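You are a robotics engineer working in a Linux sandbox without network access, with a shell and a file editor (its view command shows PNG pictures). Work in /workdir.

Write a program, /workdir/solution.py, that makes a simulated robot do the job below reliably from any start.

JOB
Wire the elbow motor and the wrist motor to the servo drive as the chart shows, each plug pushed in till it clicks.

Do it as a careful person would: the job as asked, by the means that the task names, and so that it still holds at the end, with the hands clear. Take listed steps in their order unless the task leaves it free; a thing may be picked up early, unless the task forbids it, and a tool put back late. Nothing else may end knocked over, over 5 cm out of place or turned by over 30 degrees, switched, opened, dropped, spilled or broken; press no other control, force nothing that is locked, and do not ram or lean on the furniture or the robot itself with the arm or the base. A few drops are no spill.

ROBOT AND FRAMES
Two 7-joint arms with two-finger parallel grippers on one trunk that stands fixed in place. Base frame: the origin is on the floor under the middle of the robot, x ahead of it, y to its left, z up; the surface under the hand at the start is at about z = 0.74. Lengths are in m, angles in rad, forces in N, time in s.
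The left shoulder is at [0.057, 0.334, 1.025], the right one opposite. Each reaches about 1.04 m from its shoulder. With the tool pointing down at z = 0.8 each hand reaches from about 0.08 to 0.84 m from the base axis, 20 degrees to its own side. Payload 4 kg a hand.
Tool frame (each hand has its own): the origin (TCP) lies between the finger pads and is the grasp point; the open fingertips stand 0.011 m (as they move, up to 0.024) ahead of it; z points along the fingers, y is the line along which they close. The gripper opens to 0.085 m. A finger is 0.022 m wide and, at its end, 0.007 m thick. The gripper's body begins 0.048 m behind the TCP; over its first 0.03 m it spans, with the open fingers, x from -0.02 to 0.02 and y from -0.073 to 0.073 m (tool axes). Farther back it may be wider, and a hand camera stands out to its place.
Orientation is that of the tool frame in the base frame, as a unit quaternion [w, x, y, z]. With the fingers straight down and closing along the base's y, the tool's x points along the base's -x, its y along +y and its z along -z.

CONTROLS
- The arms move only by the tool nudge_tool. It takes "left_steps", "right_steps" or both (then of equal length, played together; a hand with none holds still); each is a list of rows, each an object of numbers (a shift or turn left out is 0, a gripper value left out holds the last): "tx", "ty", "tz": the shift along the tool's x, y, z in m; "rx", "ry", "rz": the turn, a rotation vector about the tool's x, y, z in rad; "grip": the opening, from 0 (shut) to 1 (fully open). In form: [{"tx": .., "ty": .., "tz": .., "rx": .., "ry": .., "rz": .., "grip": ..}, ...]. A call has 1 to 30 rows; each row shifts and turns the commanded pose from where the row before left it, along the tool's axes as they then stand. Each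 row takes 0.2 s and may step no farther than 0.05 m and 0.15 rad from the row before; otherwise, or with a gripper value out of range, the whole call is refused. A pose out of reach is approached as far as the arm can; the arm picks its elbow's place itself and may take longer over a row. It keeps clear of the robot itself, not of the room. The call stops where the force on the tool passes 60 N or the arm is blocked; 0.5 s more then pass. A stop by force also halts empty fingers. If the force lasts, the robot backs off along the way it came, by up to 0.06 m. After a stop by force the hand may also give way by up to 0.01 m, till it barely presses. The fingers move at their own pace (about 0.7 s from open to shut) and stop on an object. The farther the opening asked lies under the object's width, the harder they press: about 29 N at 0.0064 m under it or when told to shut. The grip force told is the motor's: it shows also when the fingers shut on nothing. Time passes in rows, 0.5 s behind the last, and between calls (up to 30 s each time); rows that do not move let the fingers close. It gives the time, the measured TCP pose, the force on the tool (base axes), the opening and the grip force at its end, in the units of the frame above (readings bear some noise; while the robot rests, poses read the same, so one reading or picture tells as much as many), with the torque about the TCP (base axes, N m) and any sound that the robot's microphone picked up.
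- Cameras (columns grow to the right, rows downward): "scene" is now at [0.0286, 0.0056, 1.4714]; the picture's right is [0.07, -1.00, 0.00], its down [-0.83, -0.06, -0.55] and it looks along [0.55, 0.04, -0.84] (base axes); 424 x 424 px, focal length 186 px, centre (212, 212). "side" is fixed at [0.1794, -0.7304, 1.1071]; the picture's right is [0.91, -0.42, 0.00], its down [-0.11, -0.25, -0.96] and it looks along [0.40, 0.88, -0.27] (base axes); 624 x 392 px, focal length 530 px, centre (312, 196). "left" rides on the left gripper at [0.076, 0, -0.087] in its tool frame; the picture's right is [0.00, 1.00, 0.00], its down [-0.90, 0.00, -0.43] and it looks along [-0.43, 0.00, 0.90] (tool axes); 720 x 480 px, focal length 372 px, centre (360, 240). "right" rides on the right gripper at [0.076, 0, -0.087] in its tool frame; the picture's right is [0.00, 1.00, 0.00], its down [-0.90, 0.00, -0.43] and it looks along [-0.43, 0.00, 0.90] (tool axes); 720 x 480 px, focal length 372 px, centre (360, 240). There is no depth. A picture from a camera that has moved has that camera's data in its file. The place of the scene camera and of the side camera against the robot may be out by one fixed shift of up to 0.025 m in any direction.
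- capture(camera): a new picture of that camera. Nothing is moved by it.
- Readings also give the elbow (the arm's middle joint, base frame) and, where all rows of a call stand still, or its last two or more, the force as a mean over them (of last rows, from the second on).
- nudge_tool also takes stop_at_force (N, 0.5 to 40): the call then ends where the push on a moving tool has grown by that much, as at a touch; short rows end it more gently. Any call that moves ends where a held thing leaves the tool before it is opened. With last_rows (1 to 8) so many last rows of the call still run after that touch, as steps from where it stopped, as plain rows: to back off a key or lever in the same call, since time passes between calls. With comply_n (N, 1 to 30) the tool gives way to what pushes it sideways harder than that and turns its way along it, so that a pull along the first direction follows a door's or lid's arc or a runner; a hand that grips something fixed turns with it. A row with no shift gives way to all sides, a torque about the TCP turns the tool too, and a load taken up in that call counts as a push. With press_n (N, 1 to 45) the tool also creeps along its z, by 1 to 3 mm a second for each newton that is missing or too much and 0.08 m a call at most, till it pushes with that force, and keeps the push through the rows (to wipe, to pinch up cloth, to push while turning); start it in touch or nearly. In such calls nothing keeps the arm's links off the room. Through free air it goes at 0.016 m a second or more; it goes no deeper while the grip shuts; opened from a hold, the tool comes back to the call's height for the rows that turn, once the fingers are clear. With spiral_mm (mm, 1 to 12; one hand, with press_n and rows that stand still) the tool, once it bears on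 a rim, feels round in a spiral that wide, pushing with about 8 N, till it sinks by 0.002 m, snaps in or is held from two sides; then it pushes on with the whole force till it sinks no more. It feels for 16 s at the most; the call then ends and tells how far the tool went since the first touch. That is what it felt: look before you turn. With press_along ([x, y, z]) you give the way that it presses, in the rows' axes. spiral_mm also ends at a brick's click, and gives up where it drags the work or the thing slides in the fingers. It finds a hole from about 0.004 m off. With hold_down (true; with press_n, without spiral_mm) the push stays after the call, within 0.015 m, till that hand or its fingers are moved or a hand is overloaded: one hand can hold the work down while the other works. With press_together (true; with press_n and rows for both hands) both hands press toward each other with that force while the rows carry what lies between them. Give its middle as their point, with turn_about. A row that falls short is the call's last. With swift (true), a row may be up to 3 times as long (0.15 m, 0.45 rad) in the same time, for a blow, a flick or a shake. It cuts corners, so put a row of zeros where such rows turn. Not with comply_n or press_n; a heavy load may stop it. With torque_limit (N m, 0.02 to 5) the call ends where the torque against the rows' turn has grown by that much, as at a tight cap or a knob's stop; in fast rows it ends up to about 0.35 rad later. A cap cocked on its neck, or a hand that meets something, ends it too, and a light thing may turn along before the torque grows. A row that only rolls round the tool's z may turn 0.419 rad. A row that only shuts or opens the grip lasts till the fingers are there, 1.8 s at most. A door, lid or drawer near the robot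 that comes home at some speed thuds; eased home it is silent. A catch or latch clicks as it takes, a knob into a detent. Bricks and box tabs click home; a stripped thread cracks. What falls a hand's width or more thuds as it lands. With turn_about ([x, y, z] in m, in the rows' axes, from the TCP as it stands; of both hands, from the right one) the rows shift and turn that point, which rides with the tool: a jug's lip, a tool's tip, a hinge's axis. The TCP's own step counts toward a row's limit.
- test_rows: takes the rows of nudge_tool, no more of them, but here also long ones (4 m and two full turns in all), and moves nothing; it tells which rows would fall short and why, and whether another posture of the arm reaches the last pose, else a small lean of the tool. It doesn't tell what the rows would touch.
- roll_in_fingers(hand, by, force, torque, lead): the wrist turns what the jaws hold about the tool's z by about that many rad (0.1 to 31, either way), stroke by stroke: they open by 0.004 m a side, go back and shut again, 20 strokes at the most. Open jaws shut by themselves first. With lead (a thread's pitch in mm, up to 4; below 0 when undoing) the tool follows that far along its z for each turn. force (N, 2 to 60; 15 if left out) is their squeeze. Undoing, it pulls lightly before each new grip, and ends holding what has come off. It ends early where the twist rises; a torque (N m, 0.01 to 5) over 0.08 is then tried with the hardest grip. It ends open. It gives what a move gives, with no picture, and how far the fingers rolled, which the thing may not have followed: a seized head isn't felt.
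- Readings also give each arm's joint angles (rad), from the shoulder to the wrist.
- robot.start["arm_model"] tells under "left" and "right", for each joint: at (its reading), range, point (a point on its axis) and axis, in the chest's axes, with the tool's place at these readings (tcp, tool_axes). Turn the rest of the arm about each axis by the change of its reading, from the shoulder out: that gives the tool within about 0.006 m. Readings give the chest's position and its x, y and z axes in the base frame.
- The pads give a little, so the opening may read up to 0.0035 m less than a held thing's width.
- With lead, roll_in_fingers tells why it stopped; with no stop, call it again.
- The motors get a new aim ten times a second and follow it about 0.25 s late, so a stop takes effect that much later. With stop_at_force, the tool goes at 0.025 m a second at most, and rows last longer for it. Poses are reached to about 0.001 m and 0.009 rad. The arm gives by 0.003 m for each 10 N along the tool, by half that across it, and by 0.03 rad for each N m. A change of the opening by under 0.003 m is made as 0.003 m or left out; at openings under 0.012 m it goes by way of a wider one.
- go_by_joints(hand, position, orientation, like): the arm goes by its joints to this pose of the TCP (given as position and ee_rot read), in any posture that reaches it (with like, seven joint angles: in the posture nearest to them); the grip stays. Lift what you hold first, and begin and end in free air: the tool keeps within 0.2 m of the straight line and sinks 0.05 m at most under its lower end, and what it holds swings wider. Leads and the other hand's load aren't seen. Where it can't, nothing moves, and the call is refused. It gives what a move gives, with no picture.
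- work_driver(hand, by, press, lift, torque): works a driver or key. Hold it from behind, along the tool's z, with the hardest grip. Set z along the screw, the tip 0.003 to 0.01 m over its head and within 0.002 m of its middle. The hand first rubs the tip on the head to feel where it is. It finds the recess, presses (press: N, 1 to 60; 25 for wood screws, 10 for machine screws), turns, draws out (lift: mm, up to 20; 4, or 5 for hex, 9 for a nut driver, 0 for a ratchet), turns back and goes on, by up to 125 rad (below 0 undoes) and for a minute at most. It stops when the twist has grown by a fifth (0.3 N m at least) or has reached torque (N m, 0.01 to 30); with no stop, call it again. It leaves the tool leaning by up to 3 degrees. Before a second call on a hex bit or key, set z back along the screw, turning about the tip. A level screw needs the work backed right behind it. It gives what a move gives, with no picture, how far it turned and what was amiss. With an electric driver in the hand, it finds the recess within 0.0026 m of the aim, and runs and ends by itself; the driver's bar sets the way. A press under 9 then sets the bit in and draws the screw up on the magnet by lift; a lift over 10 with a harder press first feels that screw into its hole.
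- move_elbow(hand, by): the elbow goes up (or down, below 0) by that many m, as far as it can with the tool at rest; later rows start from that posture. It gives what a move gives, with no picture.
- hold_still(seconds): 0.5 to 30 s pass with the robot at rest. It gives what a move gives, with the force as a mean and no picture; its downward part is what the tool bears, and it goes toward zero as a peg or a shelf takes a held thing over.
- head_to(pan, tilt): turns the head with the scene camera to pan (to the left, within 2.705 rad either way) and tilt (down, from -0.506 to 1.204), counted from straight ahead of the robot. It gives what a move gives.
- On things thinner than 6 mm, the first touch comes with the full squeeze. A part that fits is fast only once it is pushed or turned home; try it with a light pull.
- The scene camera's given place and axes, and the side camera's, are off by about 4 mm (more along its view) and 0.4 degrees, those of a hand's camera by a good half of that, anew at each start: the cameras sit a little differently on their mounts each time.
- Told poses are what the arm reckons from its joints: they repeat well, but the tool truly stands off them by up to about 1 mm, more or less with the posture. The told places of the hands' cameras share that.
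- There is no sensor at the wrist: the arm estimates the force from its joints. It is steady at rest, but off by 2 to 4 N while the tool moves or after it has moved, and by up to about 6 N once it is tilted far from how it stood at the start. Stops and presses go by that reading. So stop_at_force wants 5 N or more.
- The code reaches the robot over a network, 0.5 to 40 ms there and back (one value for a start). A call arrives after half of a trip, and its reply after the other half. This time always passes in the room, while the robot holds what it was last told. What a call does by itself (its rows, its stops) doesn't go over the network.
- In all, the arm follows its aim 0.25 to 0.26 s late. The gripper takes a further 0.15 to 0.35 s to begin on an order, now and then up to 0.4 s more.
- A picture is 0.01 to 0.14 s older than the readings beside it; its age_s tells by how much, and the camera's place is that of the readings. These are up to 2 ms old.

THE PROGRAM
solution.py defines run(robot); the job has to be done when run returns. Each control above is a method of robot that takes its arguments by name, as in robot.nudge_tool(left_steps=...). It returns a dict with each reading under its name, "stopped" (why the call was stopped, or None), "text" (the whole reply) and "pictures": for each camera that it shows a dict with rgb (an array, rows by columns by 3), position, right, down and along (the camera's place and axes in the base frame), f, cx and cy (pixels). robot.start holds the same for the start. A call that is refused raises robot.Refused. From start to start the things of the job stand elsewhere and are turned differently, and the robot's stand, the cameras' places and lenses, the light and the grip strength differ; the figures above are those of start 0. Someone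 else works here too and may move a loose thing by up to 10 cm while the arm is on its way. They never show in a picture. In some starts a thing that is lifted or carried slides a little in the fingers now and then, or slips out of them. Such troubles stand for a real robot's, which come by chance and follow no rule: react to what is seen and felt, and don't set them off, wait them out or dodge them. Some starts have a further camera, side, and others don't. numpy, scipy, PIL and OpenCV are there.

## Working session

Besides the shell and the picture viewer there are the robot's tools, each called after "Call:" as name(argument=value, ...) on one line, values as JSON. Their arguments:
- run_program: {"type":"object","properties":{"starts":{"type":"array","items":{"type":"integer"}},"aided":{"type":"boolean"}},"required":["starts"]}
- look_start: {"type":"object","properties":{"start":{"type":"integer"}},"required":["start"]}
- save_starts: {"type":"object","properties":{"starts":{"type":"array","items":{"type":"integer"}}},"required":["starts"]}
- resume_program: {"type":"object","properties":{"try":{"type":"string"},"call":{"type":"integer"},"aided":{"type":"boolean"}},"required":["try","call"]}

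Start 0 reads:
t: 0.0
left_position: [0.3967, 0.2325, 1.0973]
left_ee_rot: [-0.001, -0.002, 1.0, -0.001]
left_wrist_force: [0.0, 0.0, 0.0]
left_moment: [0.0, 0.0, 0.0]
left_gripper_width: 0.0851
left_grasp_force: 0.1
left_joint angles: [-0.627, 0.222, -1.114, 1.573, 0.197, 1.473, 2.641]
left_elbow: [0.1251, 0.3881, 1.437]
right_position: [0.4211, -0.1858, 1.0685]
right_ee_rot: [0.0, 0.001, 1.0, 0.0]
right_wrist_force: [0.0, 0.0, 0.0]
right_moment: [0.0, 0.0, 0.0]
right_gripper_width: 0.0851
right_grasp_force: 0.1
right_joint angles: [-0.36, 0.335, -1.012, 1.548, 0.286, 1.417, 2.468]
right_elbow: [0.182, -0.3851, 1.4238]
chest position: [-0.0, -0.0001, 1.0247]
chest axes: [[1.0, 0.0, 0.0], [0.0, 1.0, 0.0], [0.0, 0.0, 1.0]]
head pan, tilt: [0.066, 0.99]
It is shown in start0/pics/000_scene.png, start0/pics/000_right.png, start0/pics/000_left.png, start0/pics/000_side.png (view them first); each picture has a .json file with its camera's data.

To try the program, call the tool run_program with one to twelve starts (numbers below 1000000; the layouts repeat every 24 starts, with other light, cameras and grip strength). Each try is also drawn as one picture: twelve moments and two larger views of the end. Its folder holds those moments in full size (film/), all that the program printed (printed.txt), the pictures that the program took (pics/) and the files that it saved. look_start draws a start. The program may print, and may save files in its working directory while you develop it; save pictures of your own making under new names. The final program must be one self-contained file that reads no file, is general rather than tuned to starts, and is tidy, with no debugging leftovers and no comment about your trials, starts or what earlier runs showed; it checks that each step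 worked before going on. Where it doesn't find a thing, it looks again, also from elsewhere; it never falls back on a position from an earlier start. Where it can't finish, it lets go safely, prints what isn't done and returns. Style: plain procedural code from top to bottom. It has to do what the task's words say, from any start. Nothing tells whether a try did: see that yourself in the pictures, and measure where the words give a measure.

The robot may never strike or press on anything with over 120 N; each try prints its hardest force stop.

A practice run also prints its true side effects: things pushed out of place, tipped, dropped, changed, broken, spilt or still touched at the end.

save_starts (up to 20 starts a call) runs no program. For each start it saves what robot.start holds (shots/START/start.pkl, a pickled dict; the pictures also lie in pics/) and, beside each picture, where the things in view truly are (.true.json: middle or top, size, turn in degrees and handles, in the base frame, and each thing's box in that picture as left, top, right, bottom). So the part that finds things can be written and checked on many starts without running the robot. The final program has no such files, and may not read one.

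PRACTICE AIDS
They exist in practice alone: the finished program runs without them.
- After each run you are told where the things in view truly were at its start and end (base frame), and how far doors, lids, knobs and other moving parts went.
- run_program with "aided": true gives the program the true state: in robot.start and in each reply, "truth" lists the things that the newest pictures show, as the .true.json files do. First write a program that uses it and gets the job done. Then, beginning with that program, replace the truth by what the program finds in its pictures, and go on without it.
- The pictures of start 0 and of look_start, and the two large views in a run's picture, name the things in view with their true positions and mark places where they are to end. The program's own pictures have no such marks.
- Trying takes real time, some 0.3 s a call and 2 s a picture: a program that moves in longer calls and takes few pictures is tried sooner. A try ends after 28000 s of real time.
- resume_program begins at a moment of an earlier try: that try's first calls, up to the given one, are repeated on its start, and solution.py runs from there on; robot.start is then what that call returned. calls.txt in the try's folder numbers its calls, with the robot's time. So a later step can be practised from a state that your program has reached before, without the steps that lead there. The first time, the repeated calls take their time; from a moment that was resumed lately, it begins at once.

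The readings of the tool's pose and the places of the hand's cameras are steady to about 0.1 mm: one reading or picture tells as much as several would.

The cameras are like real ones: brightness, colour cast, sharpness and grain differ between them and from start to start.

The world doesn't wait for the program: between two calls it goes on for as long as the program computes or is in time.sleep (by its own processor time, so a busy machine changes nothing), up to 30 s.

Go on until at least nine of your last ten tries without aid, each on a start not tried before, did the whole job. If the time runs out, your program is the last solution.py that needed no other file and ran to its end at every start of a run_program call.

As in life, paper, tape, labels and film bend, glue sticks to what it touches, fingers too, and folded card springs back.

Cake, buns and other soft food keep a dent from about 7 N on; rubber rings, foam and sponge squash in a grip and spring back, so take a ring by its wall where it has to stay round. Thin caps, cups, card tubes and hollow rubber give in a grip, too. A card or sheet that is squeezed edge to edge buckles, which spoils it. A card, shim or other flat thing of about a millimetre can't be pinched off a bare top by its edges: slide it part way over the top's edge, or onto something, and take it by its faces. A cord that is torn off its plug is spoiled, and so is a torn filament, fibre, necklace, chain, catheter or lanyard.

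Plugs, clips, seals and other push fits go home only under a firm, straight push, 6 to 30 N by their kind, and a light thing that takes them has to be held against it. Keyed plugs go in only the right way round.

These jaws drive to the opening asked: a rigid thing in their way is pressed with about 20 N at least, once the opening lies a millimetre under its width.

```bash
cd /workdir; ls -laR . | head -50; cat start0/pics/*.json
```

```text
.:
total 16
drwxr-xr-x  4 agent agent 4096 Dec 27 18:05 .
drwxr-xr-x 22 root  root  4096 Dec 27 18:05 ..
drwxr-xr-x  2 agent agent 4096 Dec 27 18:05 pics
drwxr-xr-x  3 agent agent 4096 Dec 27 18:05 start0

./pics:
total 8
drwxr-xr-x 2 agent agent 4096 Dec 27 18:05 .
drwxr-xr-x 4 agent agent 4096 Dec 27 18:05 ..

./start0:
total 12
drwxr-xr-x 3 agent agent 4096 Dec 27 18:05 .
drwxr-xr-x 4 agent agent 4096 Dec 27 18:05 ..
drwxr-xr-x 2 agent agent 4096 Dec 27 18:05 pics

./start0/pics:
total 1636
drwxr-xr-x 2 agent agent   4096 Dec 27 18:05 .
drwxr-xr-x 3 agent agent   4096 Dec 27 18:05 ..
-rw-r--r-- 1 agent agent    196 Jan  1  1970 000_left.json
-rw-r--r-- 1 agent agent 498215 Jan  1  1970 000_left.png
-rw-r--r-- 1 agent agent    196 Jan  1  1970 000_right.json
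-rw-r--r-- 1 agent agent 410616 Jan  1  1970 000_right.png
-rw-r--r-- 1 agent agent    198 Jan  1  1970 000_scene.json
-rw-r--r-- 1 agent agent 311595 Jan  1  1970 000_scene.png
-rw-r--r-- 1 agent agent    198 Jan  1  1970 000_side.json
-rw-r--r-- 1 agent agent 420394 Jan  1  1970 000_side.png
{"position": [0.3209, 0.2337, 1.1851], "right": [-0.0037, 1.0, -0.0008], "down": [0.9031, 0.0037, 0.4295], "along": [0.4295, 0.0008, -0.9031], "f": 371.5, "cx": 360.0, "cy": 240.0, "age_s": 0.028}{"position": [0.3456, -0.1857, 1.1551], "right": [0.0014, 1.0, 0.0008], "down": [0.9021, -0.0016, 0.4315], "along": [0.4315, 0.0001, -0.9021], "f": 371.5, "cx": 360.0, "cy": 240.0, "age_s": 0.042}{"position": [0.0286, 0.0056, 1.4714], "right": [0.0662, -0.9978, 0.0], "down": [-0.8336, -0.0553, -0.5495], "along": [0.5483, 0.0364, -0.8355], "f": 185.9, "cx": 212.0, "cy": 212.0, "age_s": 0.039}{"position": [0.1794, -0.7304, 1.1071], "right": [0.9094, -0.416, 0.0], "down": [-0.1122, -0.2454, -0.9629], "along": [0.4005, 0.8756, -0.2698], "f": 529.9, "cx": 312.0, "cy": 196.0, "age_s": 0.054}
```

View /workdir/start0/pics/000_scene.png

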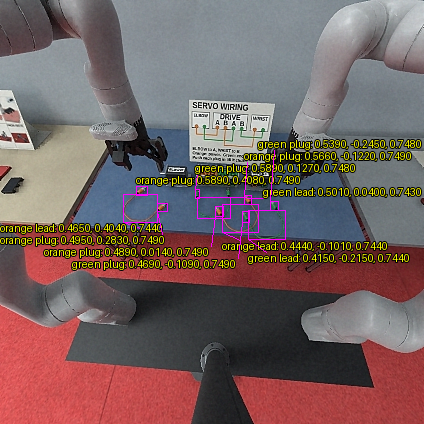

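View /workdir/start0/pics/000_right.png

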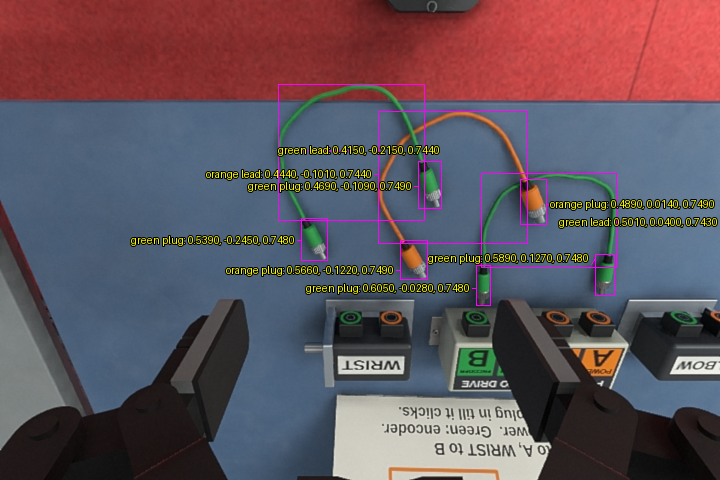

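View /workdir/start0/pics/000_left.png

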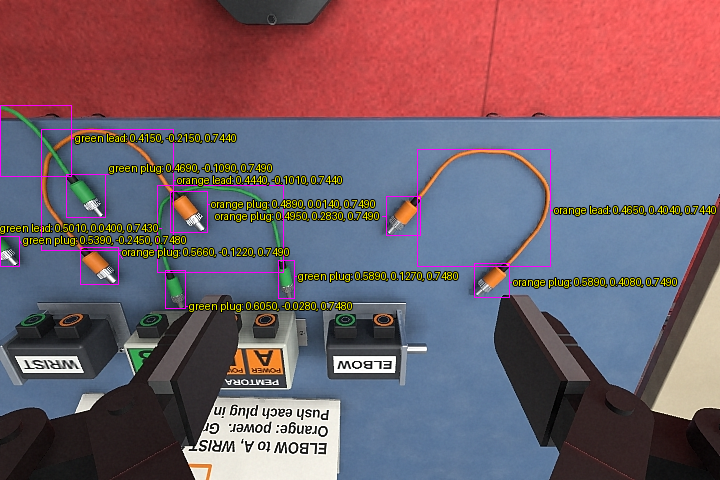

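View /workdir/start0/pics/000_side.png

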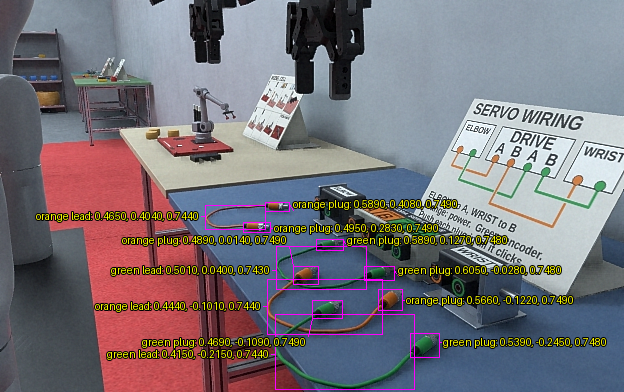

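Call:
save_starts(starts=[0,1,2,3,4,5,6,7,8,9,10,11,12,13,14,15,16,17,18,19])

```text
shots/0: start.pkl, pics/000_scene.true.json, pics/000_right.true.json, pics/000_left.true.json, pics/000_side.true.json
shots/1: start.pkl, pics/000_scene.true.json, pics/000_right.true.json, pics/000_left.true.json, pics/000_side.true.json
shots/2: start.pkl, pics/000_scene.true.json, pics/000_right.true.json, pics/000_left.true.json, pics/000_side.true.json
shots/3: start.pkl, pics/000_scene.true.json, pics/000_right.true.json, pics/000_left.true.json, pics/000_side.true.json
shots/4: start.pkl, pics/000_scene.true.json, pics/000_right.true.json, pics/000_left.true.json, pics/000_side.true.json
shots/5: start.pkl, pics/000_scene.true.json, pics/000_right.true.json, pics/000_left.true.json, pics/000_side.true.json
shots/6: start.pkl, pics/000_scene.true.json, pics/000_right.true.json, pics/000_left.true.json, pics/000_side.true.json
shots/7: start.pkl, pics/000_scene.true.json, pics/000_right.true.json, pics/000_left.true.json, pics/000_side.true.json
shots/8: start.pkl, pics/000_scene.true.json, pics/000_right.true.json, pics/000_left.true.json, pics/000_side.true.json
shots/9: start.pkl, pics/000_scene.true.json, pics/000_right.true.json, pics/000_left.true.json, pics/000_side.true.json
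shots/10: start.pkl, pics/000_scene.true.json, pics/000_right.true.json, pics/000_left.true.json, pics/000_side.true.json
shots/11: start.pkl, pics/000_scene.true.json, pics/000_right.true.json, pics/000_left.true.json, pics/000_side.true.json
shots/12: start.pkl, pics/000_scene.true.json, pics/000_right.true.json, pics/000_left.true.json, pics/000_side.true.json
shots/13: start.pkl, pics/000_scene.true.json, pics/000_right.true.json, pics/000_left.true.json, pics/000_side.true.json
shots/14: start.pkl, pics/000_scene.true.json, pics/000_right.true.json, pics/000_left.true.json, pics/000_side.true.json
shots/15: start.pkl, pics/000_scene.true.json, pics/000_right.true.json, pics/000_left.true.json, pics/000_side.true.json
shots/16: start.pkl, pics/000_scene.true.json, pics/000_right.true.json, pics/000_left.true.json, pics/000_side.true.json
shots/17: start.pkl, pics/000_scene.true.json, pics/000_right.true.json, pics/000_left.true.json, pics/000_side.true.json
shots/18: start.pkl, pics/000_scene.true.json, pics/000_right.true.json, pics/000_left.true.json, pics/000_side.true.json
shots/19: start.pkl, pics/000_scene.true.json, pics/000_right.true.json, pics/000_left.true.json, pics/000_side.true.json
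```

```bash
cd /workdir; ls -R shots | head -40; nproc; free -g; python3 -c "import cv2, scipy, numpy; print(cv2.__version__, scipy.__version__, numpy.__version__)"; pip list 2>/dev/null
```

```text
shots:
0
1
10
11
12
13
14
15
16
17
18
19
2
3
4
5
6
7
8
9

shots/0:
pics
start.pkl

shots/0/pics:
000_left.json
000_left.png
000_left.true.json
000_right.json
000_right.png
000_right.true.json
000_scene.json
000_scene.png
000_scene.true.json
000_side.json
000_side.png
000_side.true.json

2
               total        used        free      shared  buff/cache   available
Mem:               3           0           3           0           0           3
Swap:              0           0           0
4.12.0 1.16.1 2.3.5
```

Call:
save_starts(starts=[20,21,22,23])

```text
shots/20: start.pkl, pics/000_scene.true.json, pics/000_right.true.json, pics/000_left.true.json, pics/000_side.true.json
shots/21: start.pkl, pics/000_scene.true.json, pics/000_right.true.json, pics/000_left.true.json, pics/000_side.true.json
shots/22: start.pkl, pics/000_scene.true.json, pics/000_right.true.json, pics/000_left.true.json, pics/000_side.true.json
shots/23: start.pkl, pics/000_scene.true.json, pics/000_right.true.json, pics/000_left.true.json, pics/000_side.true.json
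```

```bash
cd /workdir; cat shots/0/pics/000_right.true.json; echo; cat shots/0/pics/000_scene.true.json; python3 -c "
import pickle
d=pickle.load(open('shots/0/start.pkl','rb'))
for k,v in d.items():
    if k!='pictures': print(k, repr(v))
print({k:{a:(b if a!='rgb' else b.shape) for a,b in v.items()} for k,v in d['pictures'].items()})
"
```

```text
{"time_s": 0.0, "things": [{"name": "orange lead", "centre": [0.465, 0.404, 0.744], "corners": [[0.416, 0.366, 0.742], [0.473, 0.3, 0.749], [0.567, 0.424, 0.749], [0.476, 0.464, 0.742]], "top_z": 0.749}, {"name": "orange plug", "centre": [0.589, 0.408, 0.749], "size": [0.019, 0.019, 0.058], "yaw": -127.0, "tilt": 90, "foot_top_z": [0.74, 0.759]}, {"name": "orange plug", "centre": [0.495, 0.283, 0.749], "size": [0.019, 0.019, 0.058], "yaw": -127.0, "tilt": 90, "foot_top_z": [0.74, 0.759]}, {"name": "green lead", "centre": [0.501, 0.04, 0.743], "corners": [[0.474, 0.101, 0.742], [0.479, -0.018, 0.742], [0.578, -0.031, 0.748], [0.562, 0.124, 0.748]], "top_z": 0.748, "box": [481, 173, 616, 267]}, {"name": "green plug", "centre": [0.589, 0.127, 0.748], "size": [0.016, 0.016, 0.058], "yaw": -84.0, "tilt": 90, "foot_top_z": [0.74, 0.756], "box": [595, 254, 614, 295]}, {"name": "green plug", "centre": [0.605, -0.028, 0.748], "size": [0.016, 0.016, 0.058], "yaw": -84.0, "tilt": 90, "foot_top_z": [0.74, 0.756], "box": [476, 265, 490, 305]}, {"name": "orange lead", "centre": [0.444, -0.101, 0.744], "corners": [[0.393, -0.068, 0.742], [0.46, -0.162, 0.742], [0.543, -0.135, 0.749], [0.465, 0.0, 0.749]], "top_z": 0.749, "box": [378, 111, 527, 243]}, {"name": "orange plug", "centre": [0.489, 0.014, 0.749], "size": [0.019, 0.019, 0.058], "yaw": -60.0, "tilt": 90, "foot_top_z": [0.74, 0.759], "box": [520, 179, 546, 224]}, {"name": "orange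 plug", "centre": [0.566, -0.122, 0.749], "size": [0.019, 0.019, 0.058], "yaw": -60.0, "tilt": 90, "foot_top_z": [0.74, 0.759], "box": [400, 240, 427, 279]}, {"name": "green lead", "centre": [0.415, -0.215, 0.744], "corners": [[0.367, -0.167, 0.744], [0.415, -0.276, 0.742], [0.514, -0.255, 0.748], [0.444, -0.119, 0.75]], "top_z": 0.75, "box": [278, 84, 424, 220]}, {"name": "green plug", "centre": [0.469, -0.109, 0.749], "size": [0.016, 0.016, 0.058], "yaw": -68.0, "tilt": 88, "foot_top_z": [0.739, 0.758], "box": [418, 161, 441, 208]}, {"name": "green plug", "centre": [0.539, -0.245, 0.748], "size": [0.016, 0.016, 0.058], "yaw": -68.0, "tilt": 90, "foot_top_z": [0.74, 0.756], "box": [301, 218, 327, 260]}]}
{"time_s": 0.0, "things": [{"name": "orange lead", "centre": [0.465, 0.404, 0.744], "corners": [[0.416, 0.366, 0.742], [0.473, 0.3, 0.749], [0.567, 0.424, 0.749], [0.476, 0.464, 0.742]], "top_z": 0.749, "box": [123, 194, 157, 222]}, {"name": "orange plug", "centre": [0.589, 0.408, 0.749], "size": [0.019, 0.019, 0.058], "yaw": -127.0, "tilt": 90, "foot_top_z": [0.74, 0.759], "box": [136, 186, 147, 195]}, {"name": "orange plug", "centre": [0.495, 0.283, 0.749], "size": [0.019, 0.019, 0.058], "yaw": -127.0, "tilt": 90, "foot_top_z": [0.74, 0.759], "box": [157, 203, 167, 211]}, {"name": "green lead", "centre": [0.501, 0.04, 0.743], "corners": [[0.474, 0.101, 0.742], [0.479, -0.018, 0.742], [0.578, -0.031, 0.748], [0.562, 0.124, 0.748]], "top_z": 0.748, "box": [197, 197, 230, 218]}, {"name": "green plug", "centre": [0.589, 0.127, 0.748], "size": [0.016, 0.016, 0.058], "yaw": -84.0, "tilt": 90, "foot_top_z": [0.74, 0.756], "box": [195, 189, 199, 198]}, {"name": "green plug", "centre": [0.605, -0.028, 0.748], "size": [0.016, 0.016, 0.058], "yaw": -84.0, "tilt": 90, "foot_top_z":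 [0.74, 0.756]}, {"name": "orange lead", "centre": [0.444, -0.101, 0.744], "corners": [[0.393, -0.068, 0.742], [0.46, -0.162, 0.742], [0.543, -0.135, 0.749], [0.465, 0.0, 0.749]], "top_z": 0.749, "box": [222, 204, 258, 232]}, {"name": "orange plug", "centre": [0.489, 0.014, 0.749], "size": [0.019, 0.019, 0.058], "yaw": -60.0, "tilt": 90, "foot_top_z": [0.74, 0.759], "box": [215, 206, 223, 216]}, {"name": "orange plug", "centre": [0.566, -0.122, 0.749], "size": [0.019, 0.019, 0.058], "yaw": -60.0, "tilt": 90, "foot_top_z": [0.74, 0.759], "box": [244, 195, 251, 204]}, {"name": "green lead", "centre": [0.415, -0.215, 0.744], "corners": [[0.367, -0.167, 0.744], [0.415, -0.276, 0.742], [0.514, -0.255, 0.748], [0.444, -0.119, 0.75]], "top_z": 0.75, "box": [248, 210, 285, 239]}, {"name": "green plug", "centre": [0.469, -0.109, 0.749], "size": [0.016, 0.016, 0.058], "yaw": -68.0, "tilt": 88, "foot_top_z": [0.739, 0.758], "box": [242, 211, 249, 222]}, {"name": "green plug", "centre": [0.539, -0.245, 0.748], "size": [0.016, 0.016, 0.058], "yaw": -68.0, "tilt": 90, "foot_top_z": [0.74, 0.756], "box": [270, 201, 278, 210]}]}stopped None
text 't: 0.0\nleft_position: [0.3967, 0.2325, 1.0973]\nleft_ee_rot: [-0.001, -0.002, 1.0, -0.001]\nleft_wrist_force: [0.0, 0.0, 0.0]\nleft_moment: [0.0, 0.0, 0.0]\nleft_gripper_width: 0.0851\nleft_grasp_force: 0.1\nleft_joint angles: [-0.627, 0.222, -1.114, 1.573, 0.197, 1.473, 2.641]\nleft_elbow: [0.1251, 0.3881, 1.437]\nright_position: [0.4211, -0.1858, 1.0685]\nright_ee_rot: [0.0, 0.001, 1.0, 0.0]\nright_wrist_force: [0.0, 0.0, 0.0]\nright_moment: [0.0, 0.0, 0.0]\nright_gripper_width: 0.0851\nright_grasp_force: 0.1\nright_joint angles: [-0.36, 0.335, -1.012, 1.548, 0.286, 1.417, 2.468]\nright_elbow: [0.182, -0.3851, 1.4238]\nchest position: [-0.0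, -0.0001, 1.0247]\nchest axes: [[1.0, 0.0, 0.0], [0.0, 1.0, 0.0], [0.0, 0.0, 1.0]]\nhead pan, tilt: [0.066, 0.99]'
t 0.0
left_position [0.3967, 0.2325, 1.0973]
left_ee_rot [-0.001, -0.002, 1.0, -0.001]
left_wrist_force [0.0, 0.0, 0.0]
left_moment [0.0, 0.0, 0.0]
left_gripper_width 0.0851
left_grasp_force 0.1
left_joint angles [-0.627, 0.222, -1.114, 1.573, 0.197, 1.473, 2.641]
left_elbow [0.1251, 0.3881, 1.437]
right_position [0.4211, -0.1858, 1.0685]
right_ee_rot [0.0, 0.001, 1.0, 0.0]
right_wrist_force [0.0, 0.0, 0.0]
right_moment [0.0, 0.0, 0.0]
right_gripper_width 0.0851
right_grasp_force 0.1
right_joint angles [-0.36, 0.335, -1.012, 1.548, 0.286, 1.417, 2.468]
right_elbow [0.182, -0.3851, 1.4238]
chest position [-0.0, -0.0001, 1.0247]
chest axes [[1.0, 0.0, 0.0], [0.0, 1.0, 0.0], [0.0, 0.0, 1.0]]
head pan, tilt [0.066, 0.99]
arm_model {'left': {'at': [-0.62622, 0.22166, -1.11352, 1.57254, 0.19775, 1.47253, 2.64138], 'range': [[-3.05433, 3.05433], [-2.19911, 2.19911], [-3.05433, 3.05433], [0.03491, 2.53073], [-3.05433, 3.05433], [-2.04204, 2.04204], [-3.05433, 3.05433]], 'point': [[0.06, 0.33, -0.1284], [0.0569, 0.3344, 0.0], [0.0906, 0.3666, 0.2052], [0.1252, 0.3882, 0.4117], [0.3046, 0.2837, 0.3924], [0.3971, 0.2332, 0.3819], [0.3968, 0.2329, 0.2145]], 'axis': [[0.0, 0.0, -1.0], [-0.5862, 0.8102, 0.0], [0.1781, 0.1288, 0.9756], [0.4504, 0.8708, -0.1972], [0.8746, -0.4747, -0.0988], [0.4769, 0.879, -0.0017], [-0.0014, -0.0012, -1.0]], 'slides': [False, False, False, False, False, False, False], 'tcp': [0.3966, 0.2327, 0.0724], 'tool_axes': [[-1.0, -0.0031, 0.0014], [-0.0031, 1.0, -0.0012], [-0.0014, -0.0012, -1.0]]}, 'right': {'at': [-0.35971, 0.33441, -1.01299, 1.54811, 0.28606, 1.41721, 2.46737], 'range': [[-3.05433, 3.05433], [-2.19911, 2.19911], [-3.05433, 3.05433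], [0.03491, 2.53073], [-3.05433, 3.05433], [-2.04204, 2.04204], [-3.05433, 3.05433]], 'point': [[0.06, -0.33, -0.1284], [0.0581, -0.335, 0.0], [0.1205, -0.3653, 0.1987], [0.1815, -0.3847, 0.3992], [0.3391, -0.2515, 0.3693], [0.421, -0.1861, 0.3531], [0.421, -0.186, 0.1857]], 'axis': [[0.0, 0.0, 1.0], [0.3521, 0.936, 0.0], [-0.3072, 0.1156, -0.9446], [-0.5638, 0.7775, 0.2785], [-0.7734, -0.6153, 0.1523], [-0.6226, 0.7825, -0.0003], [-0.0008, -0.0002, 1.0]], 'slides': [False, False, False, False, False, False, False], 'tcp': [0.4211, -0.1859, 0.0436], 'tool_axes': [[-1.0, 0.002, -0.0008], [0.002, 1.0, 0.0002], [0.0008, 0.0002, -1.0]]}}
{'scene': {'position': array([0.0286, 0.0056, 1.4714]), 'right': array([ 0.0662, -0.9978,  0.    ]), 'down': array([-0.8336, -0.0553, -0.5495]), 'along': array([ 0.5483,  0.0364, -0.8355]), 'f': 185.9, 'cx': 212.0, 'cy': 212.0, 'age_s': 0.039, 'rgb': (424, 424, 3)}, 'right': {'position': array([ 0.3456, -0.1857,  1.1551]), 'right': array([1.4e-03, 1.0e+00, 8.0e-04]), 'down': array([ 0.9021, -0.0016,  0.4315]), 'along': array([ 4.315e-01,  1.000e-04, -9.021e-01]), 'f': 371.5, 'cx': 360.0, 'cy': 240.0, 'age_s': 0.042, 'rgb': (480, 720, 3)}, 'left': {'position': array([0.3209, 0.2337, 1.1851]), 'right': array([-3.7e-03,  1.0e+00, -8.0e-04]), 'down': array([0.9031, 0.0037, 0.4295]), 'along': array([ 4.295e-01,  8.000e-04, -9.031e-01]), 'f': 371.5, 'cx': 360.0, 'cy': 240.0, 'age_s': 0.028, 'rgb': (480, 720, 3)}, 'side': {'position': array([ 0.1794, -0.7304,  1.1071]), 'right': array([ 0.9094, -0.416 ,  0.    ]), 'down': array([-0.1122, -0.2454, -0.9629]), 'along': array([ 0.4005,  0.8756, -0.2698]), 'f': 529.9, 'cx': 312.0, 'cy': 196.0, 'age_s': 0.054, 'rgb': (392, 624, 3)}}
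```

```bash
cd /workdir; mkdir -p v; cat > mont.py <<'E'
import pickle, numpy as np, cv2
from PIL import Image
for g in range(4):
    rows=[]
    for s in range(g*6,g*6+6):
        d=pickle.load(open(f'shots/{s}/start.pkl','rb'))
        P=d['pictures']
        ims=[]
        for c in ['left','right']:
            ims.append(cv2.resize(P[c]['rgb'][::-1,::-1],(540,360),interpolation=cv2.INTER_AREA))
        ims.append(cv2.resize(P['scene']['rgb'][70:250,100:330],(460,360),interpolation=cv2.INTER_CUBIC))
        r=np.ascontiguousarray(np.hstack(ims)); cv2.putText(r,str(s),(5,30),0,1,(255,255,0),2)
        rows.append(r)
    Image.fromarray(np.vstack(rows[:3])).save(f'v/m{2*g}.png')
    Image.fromarray(np.vstack(rows[3:])).save(f'v/m{2*g+1}.png')
E
python3 mont.py
```

```text
(no output)
```

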